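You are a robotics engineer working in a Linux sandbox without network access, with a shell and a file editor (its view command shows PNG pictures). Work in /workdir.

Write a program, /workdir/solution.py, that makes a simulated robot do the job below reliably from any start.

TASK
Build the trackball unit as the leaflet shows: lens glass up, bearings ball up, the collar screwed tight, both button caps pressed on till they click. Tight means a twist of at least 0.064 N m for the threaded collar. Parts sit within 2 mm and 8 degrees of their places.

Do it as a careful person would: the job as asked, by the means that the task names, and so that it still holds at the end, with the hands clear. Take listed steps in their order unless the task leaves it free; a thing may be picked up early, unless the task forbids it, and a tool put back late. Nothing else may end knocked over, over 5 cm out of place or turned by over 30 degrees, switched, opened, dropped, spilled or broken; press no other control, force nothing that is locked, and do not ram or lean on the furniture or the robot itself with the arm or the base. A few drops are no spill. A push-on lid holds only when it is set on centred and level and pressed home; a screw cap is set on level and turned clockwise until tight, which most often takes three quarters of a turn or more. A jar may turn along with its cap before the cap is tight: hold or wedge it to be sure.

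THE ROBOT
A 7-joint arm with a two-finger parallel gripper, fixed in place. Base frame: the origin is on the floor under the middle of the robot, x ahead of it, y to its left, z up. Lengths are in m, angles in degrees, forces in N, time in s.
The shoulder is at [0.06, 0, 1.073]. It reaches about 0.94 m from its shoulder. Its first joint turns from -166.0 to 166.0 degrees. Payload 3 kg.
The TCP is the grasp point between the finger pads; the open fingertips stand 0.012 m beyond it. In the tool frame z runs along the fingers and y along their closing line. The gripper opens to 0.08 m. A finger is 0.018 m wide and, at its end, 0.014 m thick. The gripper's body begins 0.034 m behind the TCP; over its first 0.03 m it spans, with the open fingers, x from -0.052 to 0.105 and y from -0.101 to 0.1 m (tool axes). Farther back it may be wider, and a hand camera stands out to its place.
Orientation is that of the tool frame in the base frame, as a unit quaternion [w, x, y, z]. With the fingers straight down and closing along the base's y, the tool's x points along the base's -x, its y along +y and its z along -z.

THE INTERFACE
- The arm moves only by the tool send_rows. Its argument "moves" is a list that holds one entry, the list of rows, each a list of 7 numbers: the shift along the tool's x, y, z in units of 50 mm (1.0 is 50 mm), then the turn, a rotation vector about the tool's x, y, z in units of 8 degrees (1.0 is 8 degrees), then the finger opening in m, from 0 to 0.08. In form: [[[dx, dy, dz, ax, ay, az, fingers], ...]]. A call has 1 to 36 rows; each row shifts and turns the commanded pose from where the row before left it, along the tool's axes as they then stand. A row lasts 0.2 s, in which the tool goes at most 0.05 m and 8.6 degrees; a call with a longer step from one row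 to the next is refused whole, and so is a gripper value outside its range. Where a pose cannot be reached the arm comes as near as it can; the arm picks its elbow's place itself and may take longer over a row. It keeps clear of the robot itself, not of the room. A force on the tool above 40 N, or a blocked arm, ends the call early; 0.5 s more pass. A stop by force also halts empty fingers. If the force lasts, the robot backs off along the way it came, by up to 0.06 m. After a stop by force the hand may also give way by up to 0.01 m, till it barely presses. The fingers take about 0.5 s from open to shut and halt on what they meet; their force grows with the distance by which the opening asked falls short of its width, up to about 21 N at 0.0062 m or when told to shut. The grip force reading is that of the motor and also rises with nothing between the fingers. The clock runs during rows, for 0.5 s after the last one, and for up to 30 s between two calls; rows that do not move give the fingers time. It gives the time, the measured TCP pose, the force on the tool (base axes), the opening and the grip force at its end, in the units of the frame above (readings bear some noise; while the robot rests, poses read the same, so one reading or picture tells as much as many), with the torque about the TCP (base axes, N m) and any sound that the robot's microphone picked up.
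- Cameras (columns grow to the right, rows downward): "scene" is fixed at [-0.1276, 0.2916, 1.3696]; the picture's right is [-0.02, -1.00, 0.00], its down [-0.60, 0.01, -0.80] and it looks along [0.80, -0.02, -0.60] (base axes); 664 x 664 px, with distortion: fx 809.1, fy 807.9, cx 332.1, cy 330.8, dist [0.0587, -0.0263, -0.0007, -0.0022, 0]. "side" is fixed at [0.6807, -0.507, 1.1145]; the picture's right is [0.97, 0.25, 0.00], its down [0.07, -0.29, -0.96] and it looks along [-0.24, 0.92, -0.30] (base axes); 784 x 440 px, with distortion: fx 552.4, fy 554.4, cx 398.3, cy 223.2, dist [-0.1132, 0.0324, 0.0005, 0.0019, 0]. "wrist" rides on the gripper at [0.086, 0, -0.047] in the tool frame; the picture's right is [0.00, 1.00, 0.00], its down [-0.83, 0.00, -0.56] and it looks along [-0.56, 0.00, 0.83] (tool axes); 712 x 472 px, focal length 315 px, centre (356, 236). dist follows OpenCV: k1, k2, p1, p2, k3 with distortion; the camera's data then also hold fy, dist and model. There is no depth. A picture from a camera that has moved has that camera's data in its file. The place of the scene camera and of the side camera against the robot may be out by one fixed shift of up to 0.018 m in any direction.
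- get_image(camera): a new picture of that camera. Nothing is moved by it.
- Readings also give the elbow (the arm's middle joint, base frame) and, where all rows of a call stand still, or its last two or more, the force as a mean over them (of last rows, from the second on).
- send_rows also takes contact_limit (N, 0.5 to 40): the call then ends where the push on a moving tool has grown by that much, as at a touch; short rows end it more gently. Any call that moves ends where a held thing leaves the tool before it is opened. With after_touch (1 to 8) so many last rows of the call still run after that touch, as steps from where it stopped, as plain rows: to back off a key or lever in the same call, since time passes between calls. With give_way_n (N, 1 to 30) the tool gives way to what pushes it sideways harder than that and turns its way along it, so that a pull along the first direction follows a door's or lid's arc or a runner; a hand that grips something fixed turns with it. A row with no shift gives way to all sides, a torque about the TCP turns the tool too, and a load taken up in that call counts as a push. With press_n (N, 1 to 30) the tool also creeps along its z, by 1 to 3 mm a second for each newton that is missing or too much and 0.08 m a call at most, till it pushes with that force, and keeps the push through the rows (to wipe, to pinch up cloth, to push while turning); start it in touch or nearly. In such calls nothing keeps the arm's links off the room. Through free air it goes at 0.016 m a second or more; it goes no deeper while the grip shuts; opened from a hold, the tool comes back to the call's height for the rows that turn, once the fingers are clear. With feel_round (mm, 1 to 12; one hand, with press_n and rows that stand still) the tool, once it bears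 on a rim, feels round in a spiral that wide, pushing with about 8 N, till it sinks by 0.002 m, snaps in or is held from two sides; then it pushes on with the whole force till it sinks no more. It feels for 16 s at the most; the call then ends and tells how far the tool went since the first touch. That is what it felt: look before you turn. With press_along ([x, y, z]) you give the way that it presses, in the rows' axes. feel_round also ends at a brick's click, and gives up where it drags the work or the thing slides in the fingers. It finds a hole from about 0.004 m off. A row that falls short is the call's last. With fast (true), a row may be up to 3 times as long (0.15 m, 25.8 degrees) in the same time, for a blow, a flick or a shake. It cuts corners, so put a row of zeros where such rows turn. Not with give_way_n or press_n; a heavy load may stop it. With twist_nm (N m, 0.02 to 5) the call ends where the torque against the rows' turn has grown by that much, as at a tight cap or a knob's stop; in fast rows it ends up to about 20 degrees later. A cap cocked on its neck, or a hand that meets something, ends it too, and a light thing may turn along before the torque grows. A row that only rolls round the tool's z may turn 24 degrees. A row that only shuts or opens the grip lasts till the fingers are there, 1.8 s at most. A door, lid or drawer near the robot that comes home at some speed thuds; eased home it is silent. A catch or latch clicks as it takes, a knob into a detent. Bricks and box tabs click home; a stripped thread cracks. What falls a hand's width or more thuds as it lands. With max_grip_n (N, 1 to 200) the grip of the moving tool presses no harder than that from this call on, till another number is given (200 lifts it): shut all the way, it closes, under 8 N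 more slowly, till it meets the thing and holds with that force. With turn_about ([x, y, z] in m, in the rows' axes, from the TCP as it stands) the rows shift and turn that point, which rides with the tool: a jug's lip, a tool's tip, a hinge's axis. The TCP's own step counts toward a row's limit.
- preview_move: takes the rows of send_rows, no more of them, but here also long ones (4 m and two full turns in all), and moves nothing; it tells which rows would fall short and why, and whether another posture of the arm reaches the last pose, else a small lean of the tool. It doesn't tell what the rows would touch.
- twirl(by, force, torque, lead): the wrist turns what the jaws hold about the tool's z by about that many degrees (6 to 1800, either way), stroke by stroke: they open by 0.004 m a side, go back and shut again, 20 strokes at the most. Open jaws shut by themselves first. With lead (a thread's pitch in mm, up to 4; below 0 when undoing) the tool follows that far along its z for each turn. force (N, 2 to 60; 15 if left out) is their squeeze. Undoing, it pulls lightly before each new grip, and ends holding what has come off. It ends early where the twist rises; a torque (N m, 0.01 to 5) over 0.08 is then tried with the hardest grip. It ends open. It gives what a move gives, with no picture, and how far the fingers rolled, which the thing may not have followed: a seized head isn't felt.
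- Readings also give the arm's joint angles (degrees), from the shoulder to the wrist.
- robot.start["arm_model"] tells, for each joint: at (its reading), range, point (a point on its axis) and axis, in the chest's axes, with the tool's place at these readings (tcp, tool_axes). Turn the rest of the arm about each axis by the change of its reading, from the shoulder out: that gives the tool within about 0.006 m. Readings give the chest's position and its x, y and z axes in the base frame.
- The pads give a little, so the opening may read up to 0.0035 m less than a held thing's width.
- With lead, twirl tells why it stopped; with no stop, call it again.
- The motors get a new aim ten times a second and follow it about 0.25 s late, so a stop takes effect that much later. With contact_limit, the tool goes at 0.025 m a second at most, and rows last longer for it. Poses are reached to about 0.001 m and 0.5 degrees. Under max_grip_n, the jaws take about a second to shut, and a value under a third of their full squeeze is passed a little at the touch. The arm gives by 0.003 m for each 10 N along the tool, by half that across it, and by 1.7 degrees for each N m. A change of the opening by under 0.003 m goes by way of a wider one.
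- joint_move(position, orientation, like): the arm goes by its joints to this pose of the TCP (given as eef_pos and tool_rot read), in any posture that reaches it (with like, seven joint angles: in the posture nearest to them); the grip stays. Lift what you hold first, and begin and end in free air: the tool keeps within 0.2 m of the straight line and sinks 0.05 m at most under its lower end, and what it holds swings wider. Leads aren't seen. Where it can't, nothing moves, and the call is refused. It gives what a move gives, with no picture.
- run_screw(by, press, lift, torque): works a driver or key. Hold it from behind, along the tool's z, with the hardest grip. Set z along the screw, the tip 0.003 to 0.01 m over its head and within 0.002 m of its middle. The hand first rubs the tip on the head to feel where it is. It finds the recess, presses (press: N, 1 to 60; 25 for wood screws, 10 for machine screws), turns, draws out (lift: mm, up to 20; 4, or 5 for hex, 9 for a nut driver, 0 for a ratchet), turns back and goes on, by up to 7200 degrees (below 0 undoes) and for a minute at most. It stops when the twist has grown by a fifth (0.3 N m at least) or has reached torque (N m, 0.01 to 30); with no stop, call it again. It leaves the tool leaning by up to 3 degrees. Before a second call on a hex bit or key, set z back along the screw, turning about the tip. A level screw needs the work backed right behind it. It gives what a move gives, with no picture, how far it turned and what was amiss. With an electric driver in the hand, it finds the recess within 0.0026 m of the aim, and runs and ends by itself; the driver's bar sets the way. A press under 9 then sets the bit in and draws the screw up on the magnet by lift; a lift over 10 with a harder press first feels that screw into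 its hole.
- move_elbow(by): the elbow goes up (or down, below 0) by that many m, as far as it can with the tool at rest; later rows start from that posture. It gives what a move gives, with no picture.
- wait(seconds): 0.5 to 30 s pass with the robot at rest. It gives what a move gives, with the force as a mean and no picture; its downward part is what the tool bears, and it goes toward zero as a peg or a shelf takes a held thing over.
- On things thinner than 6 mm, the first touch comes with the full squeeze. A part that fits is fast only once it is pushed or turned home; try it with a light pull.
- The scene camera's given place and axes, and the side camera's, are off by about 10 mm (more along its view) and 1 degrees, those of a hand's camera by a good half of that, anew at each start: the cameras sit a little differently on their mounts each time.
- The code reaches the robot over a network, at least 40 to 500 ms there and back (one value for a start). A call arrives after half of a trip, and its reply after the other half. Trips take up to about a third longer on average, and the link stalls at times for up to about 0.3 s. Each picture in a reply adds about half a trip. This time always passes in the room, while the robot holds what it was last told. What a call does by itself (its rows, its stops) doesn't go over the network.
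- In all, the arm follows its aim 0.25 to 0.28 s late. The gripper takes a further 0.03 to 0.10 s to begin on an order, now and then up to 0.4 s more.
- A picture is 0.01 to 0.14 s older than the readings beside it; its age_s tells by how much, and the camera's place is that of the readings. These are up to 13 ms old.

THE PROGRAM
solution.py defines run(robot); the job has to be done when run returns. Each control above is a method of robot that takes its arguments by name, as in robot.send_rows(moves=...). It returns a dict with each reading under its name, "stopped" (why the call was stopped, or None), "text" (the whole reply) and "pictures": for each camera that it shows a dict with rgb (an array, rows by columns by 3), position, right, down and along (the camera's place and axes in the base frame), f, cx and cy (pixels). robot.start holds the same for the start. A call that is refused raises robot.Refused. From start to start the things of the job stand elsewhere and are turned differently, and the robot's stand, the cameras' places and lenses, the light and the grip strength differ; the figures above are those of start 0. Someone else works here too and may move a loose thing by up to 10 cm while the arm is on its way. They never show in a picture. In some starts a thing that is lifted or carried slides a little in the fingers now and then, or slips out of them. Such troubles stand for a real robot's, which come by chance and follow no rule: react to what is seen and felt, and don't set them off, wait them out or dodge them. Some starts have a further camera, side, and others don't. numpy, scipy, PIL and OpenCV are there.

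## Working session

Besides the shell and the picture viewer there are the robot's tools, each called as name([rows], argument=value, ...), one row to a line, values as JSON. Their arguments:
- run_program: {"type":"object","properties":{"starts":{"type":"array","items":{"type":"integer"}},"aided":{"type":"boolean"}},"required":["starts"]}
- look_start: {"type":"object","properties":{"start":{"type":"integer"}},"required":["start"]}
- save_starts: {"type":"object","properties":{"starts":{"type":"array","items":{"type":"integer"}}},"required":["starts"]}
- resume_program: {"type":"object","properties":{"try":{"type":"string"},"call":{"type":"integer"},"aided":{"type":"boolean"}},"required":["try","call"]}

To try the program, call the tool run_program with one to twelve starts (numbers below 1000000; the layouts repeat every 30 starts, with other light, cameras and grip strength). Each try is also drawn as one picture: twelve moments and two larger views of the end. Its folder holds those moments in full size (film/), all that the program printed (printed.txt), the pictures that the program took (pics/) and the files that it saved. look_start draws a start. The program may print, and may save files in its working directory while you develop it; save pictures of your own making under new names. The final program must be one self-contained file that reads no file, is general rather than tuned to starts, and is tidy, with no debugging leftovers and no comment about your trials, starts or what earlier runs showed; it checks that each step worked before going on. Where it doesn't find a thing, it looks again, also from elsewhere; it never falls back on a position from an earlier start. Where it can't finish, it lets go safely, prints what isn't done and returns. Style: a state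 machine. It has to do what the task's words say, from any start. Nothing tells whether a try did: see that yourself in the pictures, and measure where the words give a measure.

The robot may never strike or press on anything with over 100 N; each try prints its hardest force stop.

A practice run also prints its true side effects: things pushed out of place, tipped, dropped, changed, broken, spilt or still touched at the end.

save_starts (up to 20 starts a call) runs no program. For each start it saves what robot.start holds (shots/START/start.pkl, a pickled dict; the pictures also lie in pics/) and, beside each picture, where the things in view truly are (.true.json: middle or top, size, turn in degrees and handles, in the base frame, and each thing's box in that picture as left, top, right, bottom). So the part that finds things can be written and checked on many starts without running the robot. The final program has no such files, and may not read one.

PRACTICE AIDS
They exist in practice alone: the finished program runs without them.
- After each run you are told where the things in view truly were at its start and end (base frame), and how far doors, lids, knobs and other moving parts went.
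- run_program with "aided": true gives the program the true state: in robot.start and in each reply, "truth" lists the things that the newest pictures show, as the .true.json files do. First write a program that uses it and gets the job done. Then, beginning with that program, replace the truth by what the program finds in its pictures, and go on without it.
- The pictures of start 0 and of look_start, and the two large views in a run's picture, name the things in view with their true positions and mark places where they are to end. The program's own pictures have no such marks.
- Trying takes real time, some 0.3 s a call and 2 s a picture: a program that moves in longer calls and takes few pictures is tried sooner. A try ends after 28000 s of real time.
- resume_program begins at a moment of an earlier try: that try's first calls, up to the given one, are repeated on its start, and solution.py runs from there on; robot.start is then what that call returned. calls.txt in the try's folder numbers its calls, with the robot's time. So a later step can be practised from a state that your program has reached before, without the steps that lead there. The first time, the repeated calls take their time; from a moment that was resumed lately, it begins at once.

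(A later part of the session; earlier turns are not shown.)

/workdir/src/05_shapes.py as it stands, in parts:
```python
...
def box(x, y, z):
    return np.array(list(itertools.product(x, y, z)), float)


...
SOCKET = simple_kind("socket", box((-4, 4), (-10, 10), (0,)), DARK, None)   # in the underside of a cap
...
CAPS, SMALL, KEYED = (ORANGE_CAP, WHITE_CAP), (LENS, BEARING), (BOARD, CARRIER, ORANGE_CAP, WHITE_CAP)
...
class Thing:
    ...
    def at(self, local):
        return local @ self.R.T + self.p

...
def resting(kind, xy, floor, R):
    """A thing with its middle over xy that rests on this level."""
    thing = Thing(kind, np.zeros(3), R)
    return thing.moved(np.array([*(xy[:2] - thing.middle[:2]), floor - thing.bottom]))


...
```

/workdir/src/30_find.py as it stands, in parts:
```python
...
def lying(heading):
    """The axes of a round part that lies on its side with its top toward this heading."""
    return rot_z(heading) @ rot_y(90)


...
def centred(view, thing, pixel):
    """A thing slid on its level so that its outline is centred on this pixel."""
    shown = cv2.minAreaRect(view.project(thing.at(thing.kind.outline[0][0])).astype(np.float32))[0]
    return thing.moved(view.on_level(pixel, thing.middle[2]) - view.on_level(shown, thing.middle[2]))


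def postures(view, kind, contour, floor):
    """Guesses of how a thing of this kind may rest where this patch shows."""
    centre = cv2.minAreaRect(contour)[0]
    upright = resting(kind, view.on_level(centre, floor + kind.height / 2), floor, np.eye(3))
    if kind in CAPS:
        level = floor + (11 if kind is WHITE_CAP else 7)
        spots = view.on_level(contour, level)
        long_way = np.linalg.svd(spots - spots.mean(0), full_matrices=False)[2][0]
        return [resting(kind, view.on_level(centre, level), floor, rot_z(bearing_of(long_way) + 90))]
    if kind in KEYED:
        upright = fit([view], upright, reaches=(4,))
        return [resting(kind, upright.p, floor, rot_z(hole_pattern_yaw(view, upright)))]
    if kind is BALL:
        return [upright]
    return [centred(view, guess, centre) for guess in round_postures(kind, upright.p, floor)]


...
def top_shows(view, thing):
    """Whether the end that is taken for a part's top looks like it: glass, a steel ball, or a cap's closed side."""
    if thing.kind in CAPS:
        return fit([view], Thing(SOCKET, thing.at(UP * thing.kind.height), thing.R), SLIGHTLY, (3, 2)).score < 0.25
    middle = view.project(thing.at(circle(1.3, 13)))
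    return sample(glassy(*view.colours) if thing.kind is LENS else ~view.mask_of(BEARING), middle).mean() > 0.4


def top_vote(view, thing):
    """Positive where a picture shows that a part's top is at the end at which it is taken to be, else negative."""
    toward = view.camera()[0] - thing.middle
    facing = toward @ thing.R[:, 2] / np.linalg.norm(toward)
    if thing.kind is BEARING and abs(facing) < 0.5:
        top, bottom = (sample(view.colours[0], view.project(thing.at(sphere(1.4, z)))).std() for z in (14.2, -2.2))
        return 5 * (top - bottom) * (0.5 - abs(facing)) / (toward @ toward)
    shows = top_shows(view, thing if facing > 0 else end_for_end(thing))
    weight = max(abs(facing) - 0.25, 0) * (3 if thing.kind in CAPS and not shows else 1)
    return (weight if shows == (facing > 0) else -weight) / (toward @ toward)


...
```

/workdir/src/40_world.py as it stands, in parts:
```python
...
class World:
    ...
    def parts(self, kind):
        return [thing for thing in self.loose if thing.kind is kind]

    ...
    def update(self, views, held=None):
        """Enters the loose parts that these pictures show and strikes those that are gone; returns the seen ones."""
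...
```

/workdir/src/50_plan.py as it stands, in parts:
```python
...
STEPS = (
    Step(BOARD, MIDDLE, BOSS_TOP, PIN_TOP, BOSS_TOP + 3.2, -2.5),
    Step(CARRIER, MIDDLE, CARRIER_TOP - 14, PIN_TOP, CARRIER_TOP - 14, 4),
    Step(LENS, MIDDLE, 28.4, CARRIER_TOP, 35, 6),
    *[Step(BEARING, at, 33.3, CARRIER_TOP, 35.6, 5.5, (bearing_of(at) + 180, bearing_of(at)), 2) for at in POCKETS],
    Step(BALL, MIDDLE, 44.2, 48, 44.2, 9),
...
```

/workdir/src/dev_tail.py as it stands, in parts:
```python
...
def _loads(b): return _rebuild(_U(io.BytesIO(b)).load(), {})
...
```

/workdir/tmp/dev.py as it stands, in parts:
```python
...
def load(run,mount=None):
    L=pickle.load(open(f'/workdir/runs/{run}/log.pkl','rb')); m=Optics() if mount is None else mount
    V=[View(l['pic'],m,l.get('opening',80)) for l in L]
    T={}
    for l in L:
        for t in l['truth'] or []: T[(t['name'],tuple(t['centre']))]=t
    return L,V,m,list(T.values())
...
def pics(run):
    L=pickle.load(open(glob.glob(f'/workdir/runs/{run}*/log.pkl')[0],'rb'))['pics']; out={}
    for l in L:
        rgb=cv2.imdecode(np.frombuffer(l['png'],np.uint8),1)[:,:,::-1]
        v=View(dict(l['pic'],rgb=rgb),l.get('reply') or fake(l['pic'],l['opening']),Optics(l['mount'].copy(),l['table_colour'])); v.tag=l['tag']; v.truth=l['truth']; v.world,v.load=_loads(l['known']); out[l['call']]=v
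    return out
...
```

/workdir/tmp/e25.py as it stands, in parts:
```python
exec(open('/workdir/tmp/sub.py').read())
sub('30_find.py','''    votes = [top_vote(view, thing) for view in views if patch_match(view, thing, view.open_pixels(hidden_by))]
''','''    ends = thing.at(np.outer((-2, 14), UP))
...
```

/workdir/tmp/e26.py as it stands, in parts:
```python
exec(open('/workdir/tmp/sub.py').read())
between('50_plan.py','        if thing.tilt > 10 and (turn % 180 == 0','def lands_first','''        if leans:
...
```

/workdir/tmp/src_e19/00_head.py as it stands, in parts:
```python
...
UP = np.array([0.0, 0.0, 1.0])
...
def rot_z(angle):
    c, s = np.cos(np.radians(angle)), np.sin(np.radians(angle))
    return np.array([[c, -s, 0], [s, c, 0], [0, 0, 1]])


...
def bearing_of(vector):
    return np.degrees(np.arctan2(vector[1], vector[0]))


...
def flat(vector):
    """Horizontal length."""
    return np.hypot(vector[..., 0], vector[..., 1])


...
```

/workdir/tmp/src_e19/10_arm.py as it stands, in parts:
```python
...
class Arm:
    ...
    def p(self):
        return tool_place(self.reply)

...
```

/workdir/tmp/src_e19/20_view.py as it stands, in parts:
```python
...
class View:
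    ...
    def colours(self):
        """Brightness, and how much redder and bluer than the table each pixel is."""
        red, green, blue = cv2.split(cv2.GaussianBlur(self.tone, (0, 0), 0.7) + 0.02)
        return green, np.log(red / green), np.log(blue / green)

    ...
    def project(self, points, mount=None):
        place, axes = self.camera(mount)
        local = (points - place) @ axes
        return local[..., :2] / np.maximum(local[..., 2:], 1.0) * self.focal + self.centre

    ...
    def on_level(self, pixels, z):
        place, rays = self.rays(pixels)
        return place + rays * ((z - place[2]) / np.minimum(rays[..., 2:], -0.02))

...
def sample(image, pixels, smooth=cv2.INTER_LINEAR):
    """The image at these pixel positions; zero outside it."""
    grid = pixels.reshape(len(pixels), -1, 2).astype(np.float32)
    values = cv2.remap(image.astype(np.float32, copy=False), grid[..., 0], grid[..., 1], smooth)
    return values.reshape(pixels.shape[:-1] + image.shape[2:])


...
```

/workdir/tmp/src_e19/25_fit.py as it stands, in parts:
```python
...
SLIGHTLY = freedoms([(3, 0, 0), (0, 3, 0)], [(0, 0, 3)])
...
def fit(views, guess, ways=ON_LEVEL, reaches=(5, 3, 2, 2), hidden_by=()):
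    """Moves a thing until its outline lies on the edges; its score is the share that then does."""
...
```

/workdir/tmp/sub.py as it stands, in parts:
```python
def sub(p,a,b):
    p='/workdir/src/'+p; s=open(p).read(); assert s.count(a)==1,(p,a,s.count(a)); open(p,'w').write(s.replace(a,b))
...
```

```bash
cd /workdir && cat src/70_task.py
```

```text
# ---------------------------------------------------------------- the state machine

SEATED = freedoms([(0.4, 0, 0), (0, 0.4, 0), (0, 0, 3)], 2 * np.eye(3))
NEARBY = box(np.arange(-2, 2.01, 0.1), np.arange(-1.5, 1.51, 0.1), (0,))   # in the tool's axes
PATIENCE = 16  # setbacks borne in one step


def likeliest(expected, misses):
    """The place near the expected pose at which a part is likeliest to go in, given where it did not."""
    places = expected.p + NEARBY @ expected.R.T
    odds = np.exp(-(NEARBY[:, 0] / 0.8) ** 2 - (NEARBY[:, 1] / 0.55) ** 2)
    for miss in misses:
        odds *= 1 - 0.8 * np.exp(-(flat(places - miss) / 0.45) ** 2)
    return places[odds.argmax()]


def is_home(part, goal, slack=1.0):
    """Whether a measured part is at its goal; slack widens the tolerances."""
    off = part.within(goal.p, goal.R)
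    errors = (flat(off.p) / 1.6, off.p[2] / 1.4, -off.p[2] / 2.5, off.tilt / 6, abs(off.yaw) / 7)
    return part.score > 0.35 and max(errors) < slack


class Builder(Hand):
    """Each state is a method that returns the next state."""

    def __init__(self, robot):
        super().__init__(robot)
        self.heading = work_heading(robot.start["pictures"]["scene"])
        self.overview = []
        self.target = None      # the loose part that is due
        self.place = None       # the tool pose planned for putting it in
        self.last_seen = None   # where that part was last
        self.pressed = False    # whether the part that is due has been pressed on once more
        self.setbacks = 0

    @property
    def step(self):
        return STEPS[len(self.world.fitted)]

    def run(self, state):
        while state and self.setbacks <= PATIENCE:
            try:
                state = state()
            except Exception as trouble:   # a refused call or a failed computation is a setback like any other
                print(f"{state.__name__}: {trouble}")
                self.setbacks += 1
                state = self.recover
        if state:
            self.give_up()

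    # -------- getting to know the table

    def find_work(self):
        """Looks about with the hand camera if the fixed one does not show the parts."""
        self.straighten()
        self.arm.rise_to(NOMINAL_TABLE + 300)
        for turn in (0, 45, -45, 90, -90):
            if self.heading is None:
                self.arm.glide(Pose(around_robot(480, turn, 1050), turn, -6), rest=2)
                self.heading = work_heading(self.robot.get_image(camera="wrist")["pictures"]["wrist"])
        if self.heading is None:
            raise Trouble("the parts are not in sight")
        return self.survey

    def survey(self):
        """Looks over the table from all sides and enters what stands there."""
        heading, world, self.heading = self.heading, self.world, None
        poses = [*[Pose(around_robot(510, heading + turn, 1000), heading + turn, -6) for turn in (-25, 0, 25)],
                 Pose(around_robot(560, heading + 20, 910), heading + 110, 30),
                 *[Pose(around_robot(610, heading + turn, 905), heading + turn + 180, 48) for turn in (20, 0, -20)],
                 Pose(around_robot(560, heading - 20, 910), heading - 110, 30)]
        views = self.overview = []
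        for pose in poses:
            self.arm.move(pose, rest=2)
            views.append(self.picture())
        self.optics.table_colour = commonest_colour(views[3:])
        leaflet = find_leaflet(views, calibrate_on_features(views, self.optics.mount), world.table)
        if not leaflet:
            raise Trouble("the leaflet is not in sight")
        hidden = leaflet.bodies
        top = TopView(views, around_robot(680, azimuth(leaflet.p), 0), world.table + 12, hidden)
        feet = [foot.moved(turn=rot_z(half)) for foot in top.rectangles(FOOT, world.table) for half in (0, 180)]
        foot = best_fit(views, feet, hidden_by=hidden, reaches=(6, 4, 3, 2))
        tray = best_fit(views, top.rectangles(TRAY, world.table), hidden_by=hidden + foot.bodies, reaches=(6, 4, 3, 2))
        self.note("found", leaflet.score, foot.score, tray.score)
        if foot.score < 0.25:
            raise Trouble("the foot is not in sight")
        world.leaflet, world.top_view, world.foot, world.tray, self.heading = leaflet, top, foot, tray, heading
        world.update(views)
        for board in world.parts(BOARD):
            if board.bottom > world.table + BOARD_STAND - 2:
                world.stand = Thing(STAND, board.p - UP * STAND.height)
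        return self.calibrate

    def calibrate(self):
        """Measures the foot from close by, and with it the table's height and the camera's seat."""
        world = self.world
        views = self.inspect(world.foot.middle, (0, 90, 180, 270), 160)
        foot = self.refit(views, world.foot, UPRIGHT, (8, 5, 3, 2))
        if foot.score < 0.3:
            world.foot = None
            raise Trouble("the foot is not where it was")
        world.foot = foot
        foot, *loose = calibrate_on_edges(views + self.overview, [foot, *world.loose], world.hiding)
        feet = [self.refit(views, foot.moved(turn=rot_z(half)), reaches=(2, 2)) for half in (0, 180)]
        self.note("feet", foot.score, feet[0].score, feet[1].score)
        foot = max(feet, key=lambda foot: foot.score)
        rise = foot.p[2] - world.table
        world.foot, world.table = foot, foot.p[2]
        world.loose = [new.moved(UP * (old.p[2] + rise - new.p[2])) for old, new in zip(world.loose, loose)]
        return self.place_foot

    def place_foot(self):
        """Slides the bare foot a little if the hand cannot do every step where it stands."""
        if self.world.fitted or foot_suits(self.world):
            return self.find_part
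        short, long = (15, 30, 45), (60, 80)
        shifts = (plan_foot_shift(self.world, *option) for option in ((short, 9), (short, 5), (long, 9), (long, 5)))
        transfer = next(filter(None, shifts), None)
        if not transfer:
            return self.find_part
        self.take(transfer)
        turned = self.arm.aim.turned(transfer.release.yaw - transfer.grasp.yaw, transfer.grasp.p)
        self.arm.glide(turned.shifted(transfer.release.p - transfer.grasp.p), shift=4, turn=2.5)
        self.world.foot = settled(self.let_go(), self.world.table)
        self.setbacks += 1
        return self.examine_foot

    # -------- one step of the leaflet

    def awkwardness(self, part):
        """Of like parts the nearest standing one is taken first, unless one has fallen onto the foot."""
        return flat(part.p - self.world.foot.p) + 500 * (part.tilt > 10 and not self.world.on_foot(part))

    def find_part(self):
        """Measures the part that is due from close by."""
        world, kind = self.world, self.step.kind
        if not world.parts(kind):
            return self.search
        thing = min(world.parts(kind), key=self.awkwardness)
        self.last_seen = thing.middle
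        turns = (0, 90, 180) if thing.tilt > 10 else (0, 90)
        slanting = kind is LENS or thing.tilt > 10 or self.setbacks
        views = self.inspect(thing.middle, turns, 130 + 2 * kind.half.max(), pitch=0 if slanting else 20)
        seen = [new for new in world.update(views) if new.kind is kind and flat(new.middle - thing.middle) < 25]
        self.target = seen[0] if seen else None
        self.note("target", [(new.score, new.tilt) for new in seen])
        if not seen:
            world.loose = world.without(thing).loose
            world.phantoms.append(thing)
        if not seen or self.setbacks and seen[0].score < 0.8:
            self.target = world.enter_tumbled(views, kind, instead_of=self.target) or self.target
        if self.target and (self.target.tilt <= 10 or thing.tilt > 10):
            return self.pick
        self.setbacks += 1
        return self.find_part

    def pick(self):
        """Takes the part; if it cannot go straight to its place, puts it or a part in its way on a better spot."""
        world, thing = self.world, self.target
        if thing.kind in SMALL and not self.pressed and thing.tilt < 30:
            entry = self.step.goal(world.foot, self.step.entry).p
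            if flat(thing.p - entry) < 3.5 and thing.p[2] < entry[2]:
                return self.reseat
        transfer = plan_mounting(world, self.step, thing)
        if transfer:
            self.place = transfer.release
            self.take(transfer)
            return self.insert
        beside = [part for part in world.without(thing).loose
                  if flat(part.middle - thing.middle) < thing.kind.half.max() + part.kind.half.max() + 22]
        movable = [*beside, thing] if len(world.failed_grasps) > 1 else [thing, *beside]
        transfer = next(filter(None, (plan_move(world, part) for part in movable)), None)
        if not transfer:
            world.failed_grasps.clear()
            raise Trouble(f"the {thing.kind.name} cannot be gripped where it is")
        self.take(transfer)
        self.set_down(transfer.release)
        self.setbacks += 1
        return self.examine_foot if world.on_foot(transfer.thing) else self.find_part

    def insert(self):
        """Brings the held part over its place, measures both, and lowers it."""
        arm, step, world = self.arm, self.step, self.world
        hover = 38 if step.kind in CAPS else 6
        self.last_seen = step.goal(world.foot).middle
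        self.travel(self.pose_for(step.goal(world.foot, step.entry + hover), self.place.yaw))
        for _ in range(4):
            view = self.picture()
            if not self.check_load(view) or abs(self.upright_pitch) > 14:
                raise Trouble(f"the {step.kind.name} is askew in the fingers")
            guide = self.refit([view], world.mounted[1] if step.kind in (*SMALL, BALL) else world.foot, SLIGHTLY)
            if guide.score < 0.3:
                raise Trouble("the foot is not where it was")
            goal = step.goal(replace(guide, p=np.array([*guide.p[:2], world.table])), step.entry)
            if self.press_on(goal) if step.kind in CAPS else self.peck(goal):
                return self.tighten if step.kind is COLLAR else self.release
            arm.rise_to(arm.p[2] + self.sunk_by() + hover)
        raise Trouble(f"the {step.kind.name} does not go in")

    def sunk_by(self):
        """How far the held part is below the height at which it meets its guide."""
        return self.world.table + self.step.entry - self.held.p[2]

    def peck(self, goal):
        """Dips the held part lightly at its place, again and again, until it goes in; returns whether it did."""
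        arm, misses = self.arm, []
        for _ in range(6):
            entry = self.pose_for(goal, self.place.yaw)
            arm.settle(replace(entry, p=likeliest(entry, misses) + 0.3 * UP), within=0.5)
            went_in = self.ease_down()
            self.note("peck", went_in, (arm.p - entry.p) @ entry.R, arm.force @ entry.R)
            if went_in:
                return True
            if goal.kind in SMALL:
                # The picture gave the part's line of sight; the touch tells where on that line it is.
                sight = self.load.p - CAMERA_PLACE
                self.load = self.load.moved(-min(self.sunk_by(), self.sunk_by() / 2) * sight / sight[2])
            misses.append(arm.p)
            arm.glide(arm.aim.at_height(arm.p[2] + max(self.sunk_by(), 0) + 3))
        return False

    def ease_down(self):
        """Lowers the held part in steps too short to push it hard; returns whether it got in."""
        arm, small, depth = self.arm, self.step.kind in SMALL, self.step.entry - self.step.release
        while self.sunk_by() < min(depth - 0.5, 5):
            self.note("   down", self.sunk_by(), arm.force @ arm.axes)
            if arm.force[2] > (LIGHT_TOUCH if small and self.sunk_by() < 2 else 4):
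                return self.sunk_by() > (2.3 if small else depth - 1.5)
            arm.glide(arm.aim.shifted(-UP * min(1.3 if small else 1.7, depth - self.sunk_by() + 0.3)), rest=3)
        if depth > 5:
            arm.lower(arm.p[2] + self.sunk_by() - depth - (self.step.kind is not BOARD), limit=4)
        return self.sunk_by() > depth - (2.6 if self.step.kind is COLLAR else 1.5)

    def press_on(self, goal):
        """Sets the held cap on its switch and presses; returns whether it went onto the switch."""
        arm, entry = self.arm, self.pose_for(goal, self.place.yaw)
        arm.clicked = self.pressed = False
        arm.settle(entry.shifted(UP), within=0.35)
        arm.lower(entry.p[2] - self.step.entry + self.step.home - 1, limit=4)
        self.note("lowered", self.sunk_by(), (arm.p - entry.p) @ entry.R)
        if not arm.clicked:
            arm.send([[0] * 7] * 2, press_n=15, feel_round=3)
            arm.aim_here()
        self.note("press", arm.clicked, self.sunk_by(), (arm.p - entry.p) @ entry.R, arm.reply["stopped"])
        return arm.clicked or self.sunk_by() > 3.5

    def press_home(self):
        """Presses with shut fingers on the cap that sits on its switch but has not clicked."""
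        arm, cap = self.arm, self.step.goal(self.world.foot)
        self.travel(pinch(cap.p, cap.top + 12, self.place.yaw))
        arm.grip(0, 20)
        arm.lower(arm.p[2] - 14, limit=4)
        arm.send([[0] * 7] * 10, press_n=20)
        arm.aim_here()
        self.note("pressed", arm.clicked, arm.p[2] - 12 - cap.top, arm.force)
        arm.rise_to(cap.top + 40)
        arm.grip(60)
        self.pressed = True
        return self.examine_foot

    def tighten(self):
        """Screws the collar down stroke by stroke."""
        arm, world = self.arm, self.world
        grasp = Pose(world.foot.at(UP * 51), 0)
        yaws = azimuth(grasp.p) + np.arange(-100, 195, 6.0)
        others = replace(world, foot=None, fitted=[])
        spans = ndimage.label([others.clearance(replace(grasp, yaw=yaw), 64) > 5 for yaw in yaws])[0]
        if not spans.any():
            raise Trouble("there is no room to turn the collar")
        yaws = yaws[spans == np.bincount(spans)[1:].argmax() + 1]
        if not self.load:
            self.travel(replace(grasp, yaw=yaws[-1]), 64)
        self.load = None
        for _ in range(int(1800 / max(np.ptp(yaws), 60)) + 1):
            arm.grip(64)
            arm.roll(arm.aim.yaw - yaws[-1], pace=22)
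            arm.settle(replace(grasp, yaw=yaws[-1]), within=0.5)
            arm.grip(0, SQUEEZE[COLLAR])
            stopped = arm.roll(np.ptp(yaws), pace=12, press_n=3, twist_nm=0.07)
            self.note("stroke", np.ptp(yaws), arm.aim.yaw - yaws[0], arm.p[2] - grasp.p[2], arm.width, stopped)
            if stopped and self.twists_tight(arm.aim.yaw - yaws[0]):
                self.load = self.step.goal(world.foot).within(arm.p, arm.axes)
                return self.release
        raise Trouble("the collar does not get tight")

    def twists_tight(self, room):
        """Turns on in small steps, as far as there is room; returns whether the collar got tight."""
        twists = []
        while sum(twists[-2:]) < 2 * 0.14 and len(twists) < min(room, 45) / 1.5:
            self.arm.send([[0, 0, 0, 0, 0, 1.5 / 8, 0]])
            twists.append(self.arm.twist)
        self.arm.aim_here()
        self.note("twists", twists)
        return sum(twists[-2:]) >= 2 * 0.14 or len(twists) > 20 and np.mean(twists[-10:]) > 0.095

    def measure(self, views, step):
        """A step's part as the pictures show it at, or a little over, its place."""
        guesses = [step.goal(self.world.foot, step.home + high) for high in (0, 2.5, 5.5, 9)]
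        if step.kind in SMALL:
            guesses = [replace(guess, sunk=guess.top - (1.5 if step.kind is LENS else 7)) for guess in guesses]
        seen = max((self.refit(views, guess, SEATED, (4, 3, 2, 2)) for guess in guesses), key=lambda part: part.score)
        if step.kind in SMALL and not any(top_shows(view, seen) for view in views):
            seen.score = 0.0   # it is upside down, or the outline is that of its empty hole
        self.note("seen", seen.within(guesses[0].p, guesses[0].R).p, seen.tilt, wrap(seen.yaw - guesses[0].yaw), seen.score)
        return replace(seen, sunk=-np.inf)

    def release(self):
        """Lets the part go and looks whether it sits in its place."""
        world, step = self.world, self.step
        self.let_go()
        view = self.picture()
        turns = (0, -7, -15, -25) if step.kind is COLLAR else (0,)
        foot = best_fit([view], [world.foot.moved(turn=rot_z(turn)) for turn in turns], ways=SLIGHTLY,
                        hidden_by=world.hiding(view, world.foot) + step.goal(world.foot).bodies)
        self.note("foot", foot.p - world.foot.p, wrap(foot.yaw - world.foot.yaw), foot.score)
        if foot.score > 0.4:
            world.foot = foot
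        if is_home(self.measure([view], step), step.goal(world.foot)) and (self.arm.clicked or step.kind not in CAPS):
            return self.next_step
        self.setbacks += 1
        return self.examine_foot

    def next_step(self):
        self.world.fitted.append(self.step.goal(Thing(FOOT, np.zeros(3))))
        self.world.failed_grasps.clear()
        self.world.phantoms.clear()
        self.setbacks, self.arm.clicked, self.pressed = 0, False, False
        return self.find_part if len(self.world.fitted) < len(STEPS) else self.finish

    def finish(self):
        with suppress(Trouble, self.robot.Refused):
            self.arm.rise_to(self.world.table + 160)
        print("The trackball unit is built.")

    # -------- when something has gone wrong

    def recover(self):
        """Frees the hand, then sees how things stand."""
        arm = self.arm
        arm.aim_here()
        if self.load and self.load.kind is not FOOT:
            arm.grip(0)
            if self.holding:
                return self.put_aside
            self.last_seen = np.array([*arm.p[:2], self.world.table + 10])
        self.load = None
        arm.grip(arm.opening or arm.width + 8)
        return self.examine_foot if self.world.foot and self.heading is not None else self.find_work

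    def put_aside(self):
        """Sets the held part down on a free spot."""
        arm, world = self.arm, self.world
        pitch = np.clip(self.upright_pitch if -47 < self.upright_pitch < 70 else arm.aim.pitch, *PITCH_RANGES[0])
        for spot, turn in itertools.product(world.free_spots(arm.p)[:60:6], (0, 45, -45, 90, -90)):
            pose = Pose(np.zeros(3), azimuth(spot) + turn, pitch)
            part = self.load.carried(pose.p, pose.R)
            pose = pose.shifted([*(spot - part.middle)[:2], spot[2] - min(part.bottom, (FINGER @ pose.R[2]).min())])
            if world.clearance(pose.shifted(UP), arm.width + 10) > 3:
                self.set_down(pose)
                return self.examine_foot
        raise Trouble("there is no free spot")

    def examine_foot(self):
        """Measures the foot anew, and looks whether the part that is due is on it."""
        world, step = self.world, self.step
        views = self.inspect(world.foot.middle, (0, 90, 180), 170, pitch=0)
        foot = self.refit(views, world.foot, reaches=(8, 5, 3, 2))
        if foot.score < 0.55:
            guesses = [world.foot.moved([x, y, 0], rot_z(turn)) for x, y, turn in box((-7, 0, 7), (-7, 0, 7), (-8, 0, 8))]
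            foot = max((self.refit(views, guess, reaches=(8, 6, 4, 2)) for guess in guesses), key=lambda foot: foot.score)
        self.note("foot", foot.p - world.foot.p, wrap(foot.yaw - world.foot.yaw), foot.score)
        if foot.score < 0.42:
            world.foot = None
            raise Trouble("the foot is not where it was")
        world.foot = foot
        world.update(views)
        part = self.measure(views, step) if world.missing(step.kind) else None
        if not part or part.score < 0.45:
            if part and not world.enter_tumbled(views, step.kind):
                return self.search
            return self.place_foot if self.last_part_stays(views) else self.examine_foot
        if step.kind is COLLAR:
            return self.tighten
        if step.kind not in CAPS:
            if is_home(part, step.goal(foot)):
                return self.next_step
        elif is_home(part, step.goal(foot), slack=2.5):
            if self.arm.clicked:
                return self.next_step
            if not self.pressed:
                return self.press_home
        self.target = part
        world.loose.append(part)
        return self.pick

    def reseat(self):
        """Rights a lens or a bearing that sits cocked in its hole; a pull on it would lift the carrier."""
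        arm, step, part, foot = self.arm, self.step, self.target, self.world.foot
        self.pressed = True
        place = max(mount_poses(self.world.without(part), step), key=lambda entry: entry[0])[1]
        grasp = place.shifted((part.at(UP * 8.5) - step.goal(foot).p) * [1, 1, 0])
        self.take(Transfer(part, grasp, width_across(part, grasp.yaw) + 7, place))
        arm.glide(self.pose_for(step.goal(foot, self.held.p[2] - foot.p[2]), grasp.yaw), shift=0.7, turn=2, rest=2)
        self.ease_down()
        return self.release

    def last_part_stays(self, views):
        """Whether the part fitted last is still there; if it has been knocked or lifted off, it is due again."""
        world = self.world
        if not world.fitted or any(map(world.on_foot, world.loose)):
            return True
        last = STEPS[len(world.fitted) - 1]
        if last.kind in (COLLAR, *CAPS) or self.measure(views, last).score > 0.25:
            return True
        world.fitted.pop()
        self.last_seen = None
        return False

    def search(self):
        """Looks for the part that is due: where it was last, closely on the dark foot, then all over the table."""
        world, kind = self.world, self.step.kind
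        centre = world.foot.p if self.last_seen is None else self.last_seen
        spots = [around_robot(radius, self.heading + turn, world.table)
                 for turn in (0, 22, -22, 44, -44) for radius in (480, 640, 800)]
        spots = sorted(filter(world.top_view.on_table, spots), key=lambda spot: flat(spot - centre))
        wings = [world.foot.at(0.8 * at + UP * PLATE_TOP) for at in SWITCHES if kind in SMALL]
        looks = [(centre, (0, 120), 260), *[(wing, (0, 90, 180), 140, 0) for wing in wings],
                 *[(spot, (0, 120), 260) for spot in spots]]
        for look in looks:
            views = self.inspect(*look)
            world.update(views)
            if not world.missing(kind) or world.enter_tumbled(views, kind):
                break
        if not world.parts(kind):
            self.setbacks += PATIENCE // 3
            raise Trouble(f"the {kind.name} is not to be found")
        return self.examine_foot

    def give_up(self):
        """Puts down what the hand holds, lifts it clear, and tells what is not done."""
        with suppress(Trouble, self.robot.Refused):
            if self.holding and self.load.kind is not FOOT:
                self.arm.aim_here()
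                self.put_aside()
        with suppress(Trouble, self.robot.Refused):
            self.arm.aim_here()
            self.arm.grip(self.arm.width + 8)
            self.arm.rise_to(self.world.table + 160)
        print("Not fitted:", ", ".join(step.kind.name for step in STEPS[len(self.world.fitted):]))


def run(robot):
    builder = Builder(robot)
    builder.run(builder.find_work)
```

```bash
cd /workdir && cat src/dev_tail.py tmp/sub.py tmp/t50.py tmp/drops.py; df -h . | tail -1; du -sh runs
```

```text
# ======== development only
import pickle, time, io, base64, traceback, os
KINDS = {k.name: k for k in (FOOT, TRAY, STAND, LEAFLET, *PARTS)}
class _P(pickle.Pickler):
    def persistent_id(self, o): return o.name if isinstance(o, Kind) else None
    def reducer_override(self, o):
        if isinstance(o, type) and o.__name__ in ('Thing','World','Pose','Transfer','Optics','TopView'): return (str, (o.__name__,))
        if type(o).__name__ in ('Thing','World','Pose','Transfer','Optics','TopView'): return (dict, (dict(_cls=type(o).__name__, **o.__dict__),))
        return NotImplemented
class _U(pickle.Unpickler):
    def persistent_load(self, n): return KINDS[n]
def _rebuild(o, memo):
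    if isinstance(o, dict):
        if id(o) in memo: return memo[id(o)]
        d = {k: _rebuild(v, memo) for k, v in o.items() if k != '_cls'}
        if '_cls' in o:
            x = object.__new__(globals()[o['_cls']]); x.__dict__.update({'failed_grasps': [], 'phantoms': [], **d} if o['_cls'] == 'World' else d); memo[id(o)] = x; return x
        return d
    if isinstance(o, (list, tuple)): return type(o)(_rebuild(v, memo) for v in o)
    return o
def _dumps(o):
    f = io.BytesIO(); _P(f).dump(o); return f.getvalue()
def _loads(b): return _rebuild(_U(io.BytesIO(b)).load(), {})
def _fmt(w):
    if isinstance(w, (float, np.floating)): return f'{w:.2f}'
    if isinstance(w, np.ndarray): return str(w.round(2).tolist())
    return str(w)
class _Spy:
    def __init__(s, robot): s.r = robot; s.n = CALL0; s.start = robot.start; s.Refused = robot.Refused; s.pics = []; s.truth = {}; s.b = None; s.step = -1; s.rng = np.random.default_rng(int(robot.start['pictures']['scene']['rgb'].sum()) if not RESUME else 1); s.drops = set(s.rng.choice(10, FAULTS, replace=False, p=np.array(WEIGHTS) / sum(WEIGHTS)).tolist()); s.f = open('dev.log', 'w'); s.c = open('calls.log', 'w')
    def __getattr__(s, name):
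        def call(**k):
            b = s.b; step = len(b.world.fitted) if hasattr(b, 'world') else 0; drop = False
            if step != s.step: s.step = step; s.since = s.n
            if FAULTS and s.n - s.since > 420: raise KeyboardInterrupt
            if name == 'send_rows' and b.tag.startswith('insert') and b.load and step in s.drops and len(k['moves'][0]) > 6:
                s.drops.remove(step); rows = k['moves'][0]; drop = True
                i = len(rows) - 1 if s.rng.random() < 0.3 else int(s.rng.integers(4, len(rows)))
                rows = rows[:i] + [r[:6] + [min(b.arm.width + 9, 80) / 1000] for r in rows[i:i + 2]]; k = dict(k, moves=[rows])
            d = getattr(s.r, name)(**k); s.n += 1
            if drop: d['stopped'] = f'DROP at row {i}'
            if name == 'get_image':
                b = s.b; pic = dict(d['pictures'][k['camera']]); rgb = pic.pop('rgb')
                s.pics.append(dict(call=s.n, tag=b.tag, pic=pic, png=cv2.imencode('.webp', rgb[:, :, ::-1], [cv2.IMWRITE_WEBP_QUALITY, 101])[1].tobytes(), opening=b.arm.width, reply={a: b.arm.reply[a] for a in ('eef_pos','tool_rot','grip_width')}, truth=d.get('truth'), mount=b.optics.mount.copy(), table_colour=b.optics.table_colour, known=_dumps((replace(b.world, top_view=None), b.load))))
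            else:
                ex = [l for l in d['text'].split('\n') if not l.split(':')[0] in ('time_s','eef_pos','tool_rot','wrist_force','wrist_torque','grip_width','finger_force','joint angles','elbow','chest position','chest axes',"joints allow a turn about the tool's z of")]
                print(s.n, s.b.tag, len(k.get('moves', [[]])[0]), {a: v for a, v in k.items() if a not in ('moves', 'max_grip_n')}, d['time_s'], (np.array(d['eef_pos'])*1000).round(1).tolist(), d['wrist_force'], d['wrist_torque'], d['grip_width'], d['finger_force'], 'j', [round(d['joint angles'][j]) for j in (2, 4, 5)], ex, file=s.c, flush=True)
            if d.get('truth'): s.last = d['truth']
            return d
        return call
def run(robot):
    spy = _Spy(robot); t0 = time.time(); c0 = time.process_time()
    b = object.__new__(Builder); spy.b = b; b.tag = ''
    def note(*w): print(spy.n, b.tag, *map(_fmt, w), file=spy.f, flush=True)
    if RESUME:
        b.robot = spy; b.arm = Arm(spy); st = _loads(base64.b64decode(RESUME)); b.arm.__dict__.update(st.pop('_arm')); first = st.pop('_state'); b.__dict__.update(st); b.overview = []
    else:
        b.__init__(spy); first = 'find_work'
    b.note = note; snaps = {}
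    def wrap_state(name):
        f = getattr(b, name)
        def g():
            k = len(b.world.fitted); b.tag = f'{name}:{STEPS[k].kind.name if k < len(STEPS) else "end"}{k}'
            st = {a: v for a, v in b.__dict__.items() if a not in ('robot', 'arm', 'overview') and not callable(v)}
            st['world'] = replace(b.world, top_view=None); st['_arm'] = {a: v for a, v in b.arm.__dict__.items() if a not in ('robot', 'reply')}; st['_state'] = name
            snaps[spy.n] = _dumps(st); note(f'>> t={b.arm.reply["time_s"]} real={time.time()-t0:.0f} cpu={time.process_time()-c0:.0f}')
            try: return f()
            except Trouble as e: note('TROUBLE', e); raise
            except Exception as e: note('TROUBLE CRASH', traceback.format_exc()[-900:]); raise
        g.__name__ = name; setattr(b, name, g)
    for name in STATES: wrap_state(name)
    def spy_on(name):
        f = getattr(b, name)
        def g(*a, **k):
            old = b.load; r = f(*a, **k)
            if name == 'refit': note(' refit', r.kind.name, 'd', r.p - a[1].p, wrap(r.yaw - a[1].yaw), 's', r.score)
            elif b.load: note(' ' + name, b.load.p, b.load.R[:2, 2] * 57.3, b.load.yaw, 's', b.load.score, 'w', b.arm.width)
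            return r
        setattr(b, name, g)
    for name in ('refit', 'take', 'check_load'): spy_on(name)
    try: b.run(getattr(b, first))
    except BaseException: print(traceback.format_exc()[-1500:])
    note('END', f'real={time.time()-t0:.0f}')
    pickle.dump(dict(pics=spy.pics, snaps=snaps, top=_dumps(b.world.top_view)), open('log.pkl', 'wb'))
def sub(p,a,b):
    p='/workdir/src/'+p; s=open(p).read(); assert s.count(a)==1,(p,a,s.count(a)); open(p,'w').write(s.replace(a,b))
def between(p,a,b,new):
    p='/workdir/src/'+p; s=open(p).read(); i=s.index(a); j=s.index(b,i+1) if b else len(s); open(p,'w').write(s[:i]+new+s[j:])
exec(open('/workdir/tmp/dev.py').read())
import collections
S=collections.defaultdict(list)
for run in ['035_start98','034_start98','032_start93','034_start93','034_start85','034_start77','032_start74','032_start75','032_start92']:
    P=pics(run)
    for c,v in P.items():
        if not(v.tag.startswith('find_part') and 'cap' in v.tag): continue
        kind=WHITE_CAP if 'white' in v.tag else ORANGE_CAP
        Ts=[t for t in v.truth if 'cap' in t['name'] and np.linalg.norm(v.project(np.array(t['centre'])*1000)-v.centre)<190 and t['centre'][2]<0.757 and t['tilt'] in (0,90,180)]
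        if not Ts: continue
        T=min(Ts,key=lambda t:np.linalg.norm(v.project(np.array(t['centre'])*1000)-v.centre)); C=np.array(T['centre'])*1000
        t=best_fit([v],[Thing(kind,C-(R:=rot_z(h)@rot_y(90*(T['tilt']==90)))[:,2]*5.9,R) for h in range(0,180,10)])
        if t.score<.4: continue
        for u in (t,end_for_end(t)):
            to=v.camera()[0]-u.middle; f=to@u.R[:,2]/np.linalg.norm(to)
            if f>0.3:
                s=Thing(SOCKET,u.at(UP*u.kind.height),u.R); a=fit([v],s,SLIGHTLY/8,(2,)).score
                inner=sample(v.colours[0],v.project(u.at(box((-3,-1.5,0,1.5,3),np.arange(-12,13,1.5),(11.85,)))))
                S[kind.name,T['tilt']].append((a,inner.std()/inner.mean()))
for k,r in S.items():
    r=np.array(r); print(k,len(r),*([np.percentile(r[:,j],(0,10,50,90,100)) for j in (0,1)] if k[1]!=90 else [r[np.argsort(r[:,0])].T]))
# drops.py RUN: what became of each dropped part
exec(open('/workdir/tmp/dev.py').read())
import re
NM={'board':'board','carrier':'carrier','lens':'lens','bearing':'ball bearing','ball':'red ball','collar':'collar','orange cap':'cap','white cap':'cap'}
AB={'find_part':'f','pick':'p','insert':'i','release':'r','next_step':'OK','recover':'R','put_aside':'a','examine_foot':'x','search':'s','place_foot':'','tighten':'t','press_home':'h','give_up':'GIVEUP','finish':'','find_work':'W','survey':'','calibrate':'','nudge':'n','reseat':'e','clear_way':'c'}
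for d in sorted(glob.glob(f'/workdir/runs/{sys.argv[1]}*')):
    log=open(d+'/dev.log').read().split('\n'); L=pickle.load(open(d+'/log.pkl','rb'))['pics']
    steps={}
    for l in log:
        m=re.match(r'(\d+) (\w+):([a-z ]+)(\d+) (.*)',l)
        if not m: continue
        c,st,kind,k,rest=m.groups(); e=steps.setdefault(int(k),dict(kind=kind,seq='',c0=int(c),tr=[],drop=[])); e['c1']=int(c)
        if rest.startswith('>>'): e['seq']+=AB.get(st,'?')
        if rest.startswith('TROUBLE'):
            if 'DROP' in rest or 'left' in rest: e['drop'].append(int(c)); e['seq']+='[D]' if 'DROP' in rest else '[slip]'
            else: e['seq']+='!'; e['tr'].append(c+' '+re.sub(r'the |stopped in row \d+: ','',rest[8:])[:30])
    print(d[14:],log[-2].split()[0],'DONE' if 'built' in open(d+'/printed.txt').read() else 'FAILED')
    for k,e in steps.items():
        if e['seq'].lstrip('W') in ('fpirOK','fpitrOK','','pxfpirOK','xfpirOK','fpfpirOK'): continue
        where=''
        for c in e['drop'][:2]:
            for l in L:
                if l['call']>c and l['truth']:
                    w=_loads(l['known'])[0]
                    if not w.foot: continue
                    known=[t.middle for t in w.loose+w.mounted if NM[t.kind.name]==NM[e['kind']]]
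                    T=[t for t in l['truth'] if NM[e['kind']] in t['name'] and all(flat(np.array(t['centre'])*1000-p)>4 for p in known)]
                    if T: where+=f" @{c} {w.foot.local(np.array(T[0]['centre'])*1000).round().astype(int).tolist()} tilt {T[0]['tilt']}"; break
        print('   ',e['kind']+str(k),f"{e['c0']}+{e['c1']-e['c0']}",e['seq'][:70],where,'|'.join(e['tr'][:4]))
/dev/vda        252G  7.2G   74G   9% /
5.2G	runs
```

```bash
cd /workdir && cat > tmp/e27.py <<'EOF'
exec(open('/workdir/tmp/sub.py').read())
sub('30_find.py','''        return fit([view], Thing(SOCKET, thing.at(UP * thing.kind.height), thing.R), SLIGHTLY, (3, 2)).score < 0.25
''','''        socket = Thing(SOCKET, thing.at(UP * thing.kind.height), thing.R)
        shades = sample(view.colours[0], view.project(socket.at(box(np.arange(-3, 4), np.arange(-12, 13), (0,)))))
        return fit([view], socket, SLIGHTLY / 8, (2,)).score + shades.std() / max(shades.mean(), 0.1) < 0.46
''')
sub('30_find.py','''    weight = max(abs(facing) - 0.25, 0) * (3 if thing.kind in CAPS and not shows else 1)
''','''    weight = max(abs(facing) - 0.3, 0) * (3 if thing.kind in CAPS and not shows else 1)
''')
sub('30_find.py','''        long_way = np.linalg.svd(spots - spots.mean(0), full_matrices=False)[2][0]
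        return [resting(kind, view.on_level(centre, level), floor, rot_z(bearing_of(long_way) + 90))]
''','''        across = bearing_of(np.linalg.svd(spots - spots.mean(0), full_matrices=False)[2][0]) + 90
        return [resting(kind, view.on_level(centre, level), floor, rot_z(across)),
                centred(view, resting(kind, upright.p, floor, lying(across)), centre)]
''')
EOF
python3 tmp/e27.py && cat tmp/t39.py && cat tmp/dev.py && ls shots | head -40
```

```text
# t39.py run:c0-c1 ... : update + enter_tumbled on these pictures, against the truth
exec(open('/workdir/tmp/dev.py').read())
NM={'board':'board','carrier':'carrier','lens':'lens','bearing':'ball bearing','ball':'red ball','collar':'collar','orange cap':'cap','white cap':'cap'}
cache={}
for a in sys.argv[1:]:
    run,cs=a.split(':'); c0,c1=map(int,cs.split('-')); P=cache[run]=cache.get(run) or pics(run)
    V=[P[c] for c in P if c0<=c<=c1]; w=V[0].world; kind=STEPS[len(w.fitted)].kind; t0=time.time()
    w.top_view=_loads(pickle.load(open(glob.glob(f'/workdir/runs/{run}*/log.pkl')[0],'rb'))['top'])
    def show(p):
        if not p: return 'none'
        T=min((t for v in V for t in v.truth if NM[kind.name] in t['name']),key=lambda t:flat(np.array(t['centre'])*1000-p.middle))
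        return f"[err {np.linalg.norm(p.middle-np.array(T['centre'])*1000):.1f} tilt {p.tilt:.0f}/{T['tilt']} s {p.score:.2f}]"
    s=[p for p in w.update(V) if p.kind is kind]; w.loose=[p for p in w.loose if p.kind is not kind]
    print(a,kind.name,len(V),'update',[show(p) for p in s],'tumbled',show(w.enter_tumbled(V,kind)),f'{time.time()-t0:.0f}s')
import glob,pickle,sys,time
for _f in sorted(glob.glob('/workdir/src/[0-9]*.py')): exec(compile(open(_f).read(),_f,'exec'))
np.set_printoptions(precision=2,suppress=True,linewidth=200)
def load(run,mount=None):
    L=pickle.load(open(f'/workdir/runs/{run}/log.pkl','rb')); m=Optics() if mount is None else mount
    V=[View(l['pic'],m,l.get('opening',80)) for l in L]
    T={}
    for l in L:
        for t in l['truth'] or []: T[(t['name'],tuple(t['centre']))]=t
    return L,V,m,list(T.values())
SURVEYS=[f.split('/')[3] for f in sorted(glob.glob('/workdir/runs/01[45]_*/log.pkl'))]
def draw(view,things,crop=None,size=480,fingers=False):
    im=view.rgb[:,:,::-1].copy()
    if crop is None: A=np.array([[1.,0,0],[0,1,0]]); out=im
    else:
        c=view.project(things[0].middle); k=size/2/crop; A=np.array([[k,0,size/2-k*c[0]],[0,k,size/2-k*c[1]]]); out=cv2.warpAffine(im,A,(size,size),flags=cv2.INTER_CUBIC)
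    B=[t.at(b) for t in things for b,_ in t.kind.outline]
    if fingers: B+=[b@view.tool_axes.T+view.tcp for b in finger_bodies(view.opening)]
    for b in B:
        for u in view.project(silhouette(view,b,2.5)[0]):
            u=A@[*u,1]
            if abs(u).max()<3000: cv2.circle(out,tuple((u*16).astype(int)),14,(255,0,255),-1,cv2.LINE_AA,4)
    return out
def sheet(ims,n,name='a'):
    ims=list(ims)
    while len(ims)%n: ims.append(ims[0]*0)
    cv2.imwrite(f'/workdir/tmp/{name}.png',np.vstack([np.hstack(ims[i:i+n]) for i in range(0,len(ims),n)]))
CALL0=0
exec(open('/workdir/src/dev_tail.py').read())
def fake(pic,opening):
    A=Rotation.from_matrix(np.array([pic['right'],pic['down'],pic['along']]).T).as_matrix()@CAMERA_AXES.T; q=Rotation.from_matrix(A).as_quat()
    return dict(eef_pos=np.array(pic['position'])-A@CAMERA_PLACE/1000,tool_rot=[q[3],*q[:3]],grip_width=opening/1000)
def pics(run):
    L=pickle.load(open(glob.glob(f'/workdir/runs/{run}*/log.pkl')[0],'rb'))['pics']; out={}
    for l in L:
        rgb=cv2.imdecode(np.frombuffer(l['png'],np.uint8),1)[:,:,::-1]
        v=View(dict(l['pic'],rgb=rgb),l.get('reply') or fake(l['pic'],l['opening']),Optics(l['mount'].copy(),l['table_colour'])); v.tag=l['tag']; v.truth=l['truth']; v.world,v.load=_loads(l['known']); out[l['call']]=v
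    return out
def crop(v,at,half=60,size=360,things=(),label=''):
    im=v.rgb[:,:,::-1].copy(); c=v.project(np.array(at,float)); k=size/2/half; A=np.array([[k,0,size/2-k*c[0]],[0,k,size/2-k*c[1]]]); out=cv2.warpAffine(im,A,(size,size),flags=cv2.INTER_CUBIC)
    for b in [t.at(b) for t in things for b,_ in t.kind.outline]:
        for u in v.project(silhouette(v,b,2.5)[0]):
            u=A@[*u,1]
            if abs(u).max()<3000: cv2.circle(out,tuple((u*16).astype(int)),12,(255,0,255),-1,cv2.LINE_AA,4)
    cv2.putText(out,label,(4,16),0,.55,(0,0,255),2); return out
0
1
10
107
11
12
13
137
14
15
16
17
18
19
2
20
200
201
202
203
204
205
206
207
208
209
21
210
211
212
213
214
215
216
22
23
24
25
26
27
```

```bash
cd /workdir && cat > tmp/t51.py <<'EOF'
# t51.py RUN...: replay the views of every find_part for caps, against the truth
exec(open('/workdir/tmp/dev.py').read())
for run in sys.argv[1:]:
    P=pics(run); top=_loads(pickle.load(open(glob.glob(f'/workdir/runs/{run}*/log.pkl')[0],'rb'))['top'])
    L=pickle.load(open(glob.glob(f'/workdir/runs/{run}*/log.pkl')[0],'rb')); snaps=sorted(L['snaps'])
    for a,b in zip(snaps,snaps[1:]):
        V=[v for c,v in P.items() if a<c<=b and v.tag.startswith('find_part') and 'cap' in v.tag]
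        if not V: continue
        w=V[0].world; w.top_view=top; kind=STEPS[len(w.fitted)].kind; old=w.parts(kind)[0]
        s=[p for p in w.update(V) if p.kind is kind]
        T=min((t for v in V for t in v.truth if 'cap' in t['name']),key=lambda t:flat(np.array(t['centre'])*1000-old.middle))
        print(run,a,kind.name,len(V),'true tilt',T['tilt'],[f"err {np.linalg.norm(p.middle-np.array(T['centre'])*1000):.1f} tilt {p.tilt:.0f} s {p.score:.2f}" for p in s])
EOF
python3 tmp/t51.py 035_start98 034_start98 032_start93 034_start93 034_start85 034_start77 032_start74 032_start75 032_start92 2>&1 | tail -70
```

```text
035_start98 532 white cap 3 true tilt 180 ['err 0.9 tilt 180 s 0.75']
035_start98 551 white cap 3 true tilt 180 ['err 0.3 tilt 180 s 0.84']
035_start98 571 white cap 3 true tilt 90 ['err 2.7 tilt 90 s 0.41']
035_start98 593 white cap 2 true tilt 90 []
035_start98 607 white cap 3 true tilt 90 ['err 1.0 tilt 90 s 0.61']
035_start98 634 white cap 3 true tilt 90 []
035_start98 650 white cap 3 true tilt 90 ['err 1.4 tilt 90 s 0.64']
035_start98 666 white cap 3 true tilt 90 ['err 1.4 tilt 90 s 0.67']
035_start98 685 white cap 2 true tilt 180 []
035_start98 689 white cap 3 true tilt 180 ['err 0.6 tilt 180 s 0.74']
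035_start98 708 white cap 3 true tilt 90 ['err 0.4 tilt 90 s 0.74']
035_start98 727 white cap 2 true tilt 0 ['err 0.6 tilt 0 s 0.67']
034_start98 487 orange cap 2 true tilt 0 ['err 0.7 tilt 0 s 0.81']
034_start98 512 white cap 2 true tilt 0 ['err 0.5 tilt 0 s 0.62']
034_start98 532 white cap 3 true tilt 180 ['err 0.6 tilt 180 s 0.70']
Traceback (most recent call last):
  File "/workdir/tmp/t51.py", line 11, in <module>
    T=min((t for v in V for t in v.truth if 'cap' in t['name']),key=lambda t:flat(np.array(t['centre'])*1000-old.middle))
ValueError: min() iterable argument is empty
```

```bash
cd /workdir && cp -r src tmp/src_e27 && python3 mk.py
```

```text
111223
```

run_program(starts=[120,121], aided=true)

```text
start 120: the program ran to its end; ended at 791 s after 348 calls; force stops 1, the hardest at 40 N; side effects: none; picture: runs/036_start120/film.png
truly, at the start (base frame, m): weighted foot middle [0.545, 0.311, 0.757], turned -52.0 degrees; blue sensor board middle [0.435, 0.516, 0.755], turned -22.0 degrees; bearing carrier middle [0.651, 0.224, 0.747], turned 173.0 degrees; lens barrel middle [0.408, 0.433, 0.751], turned 70.0 degrees; ball bearing unit middle [0.397, 0.292, 0.748], turned -163.0 degrees; ball bearing unit middle [0.549, 0.204, 0.748], turned 12.0 degrees; ball bearing unit middle [0.42, 0.27, 0.748], turned 105.0 degrees; red ball middle [0.364, 0.368, 0.757], turned 116.0 degrees; threaded collar middle [0.718, 0.269, 0.766], turned 57.0 degrees; button cap middle [0.759, 0.098, 0.746], turned -60.0 degrees; button cap middle [0.641, 0.374, 0.746], turned 42.0 degrees; small parts tray middle [0.446, 0.468, 0.746], turned -42.0 degrees
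truly, at the end (base frame, m): weighted foot middle [0.545, 0.311, 0.757], turned -52.0 degrees; blue sensor board middle [0.545, 0.311, 0.766], turned -52.0 degrees; bearing carrier middle [0.545, 0.311, 0.772], turned -52.0 degrees; lens barrel middle [0.545, 0.311, 0.775], turned 65.0 degrees; ball bearing unit middle [0.547, 0.297, 0.782], turned -163.0 degrees; ball bearing unit middle [0.555, 0.319, 0.782], turned 9.0 degrees; ball bearing unit middle [0.533, 0.316, 0.782], turned 104.0 degrees; red ball middle [0.545, 0.311, 0.801], turned 114.0 degrees; threaded collar middle [0.545, 0.311, 0.782], turned 59.0 degrees; button cap middle [0.516, 0.348, 0.763], turned -52.0 degrees; button cap middle [0.574, 0.274, 0.763], turned -52.0 degrees; small parts tray middle [0.446, 0.468, 0.746], turned -42.0 degrees; leaflet middle [0.734, 0.487, 0.873], turned -50.0 degrees
The trackball unit is built.

start 121: the program ran to its end; ended at 916 s after 428 calls; force stops 0; side effects: none; picture: runs/036_start121/film.png
truly, at the start (base frame, m): weighted foot middle [0.627, 0.56, 0.757], turned 61.0 degrees; blue sensor board middle [0.403, 0.687, 0.755], turned -2.0 degrees; bearing carrier middle [0.575, 0.409, 0.747], turned -53.0 degrees; lens barrel middle [0.476, 0.734, 0.746], turned -33.0 degrees; ball bearing unit middle [0.518, 0.501, 0.748], turned 59.0 degrees; ball bearing unit middle [0.554, 0.461, 0.748], turned 5.0 degrees; ball bearing unit middle [0.447, 0.627, 0.752], turned -34.0 degrees; red ball middle [0.67, 0.337, 0.757], turned 104.0 degrees; threaded collar middle [0.782, 0.444, 0.766], turned -171.0 degrees; button cap middle [0.741, 0.299, 0.746], turned 70.0 degrees; button cap middle [0.656, 0.42, 0.746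], turned 165.0 degrees
truly, at the end (base frame, m): weighted foot middle [0.583, 0.532, 0.757], turned 78.0 degrees; blue sensor board middle [0.583, 0.532, 0.766], turned 78.0 degrees; bearing carrier middle [0.584, 0.532, 0.772], turned 77.0 degrees; lens barrel middle [0.584, 0.532, 0.775], turned -177.0 degrees; ball bearing unit middle [0.571, 0.534, 0.782], turned 57.0 degrees; ball bearing unit middle [0.588, 0.519, 0.782], turned 34.0 degrees; ball bearing unit middle [0.593, 0.542, 0.782], turned -13.0 degrees; red ball middle [0.584, 0.532, 0.801], turned 101.0 degrees; threaded collar middle [0.583, 0.532, 0.782], turned 143.0 degrees; button cap middle [0.573, 0.486, 0.763], turned 77.0 degrees; button cap middle [0.594, 0.578, 0.763], turned 78.0 degrees; small parts tray middle [0.429, 0.646, 0.746], turned -22.0 degrees; leaflet middle [0.78, 0.681, 0.873], turned -45.0 degrees
The trackball unit is built.
```

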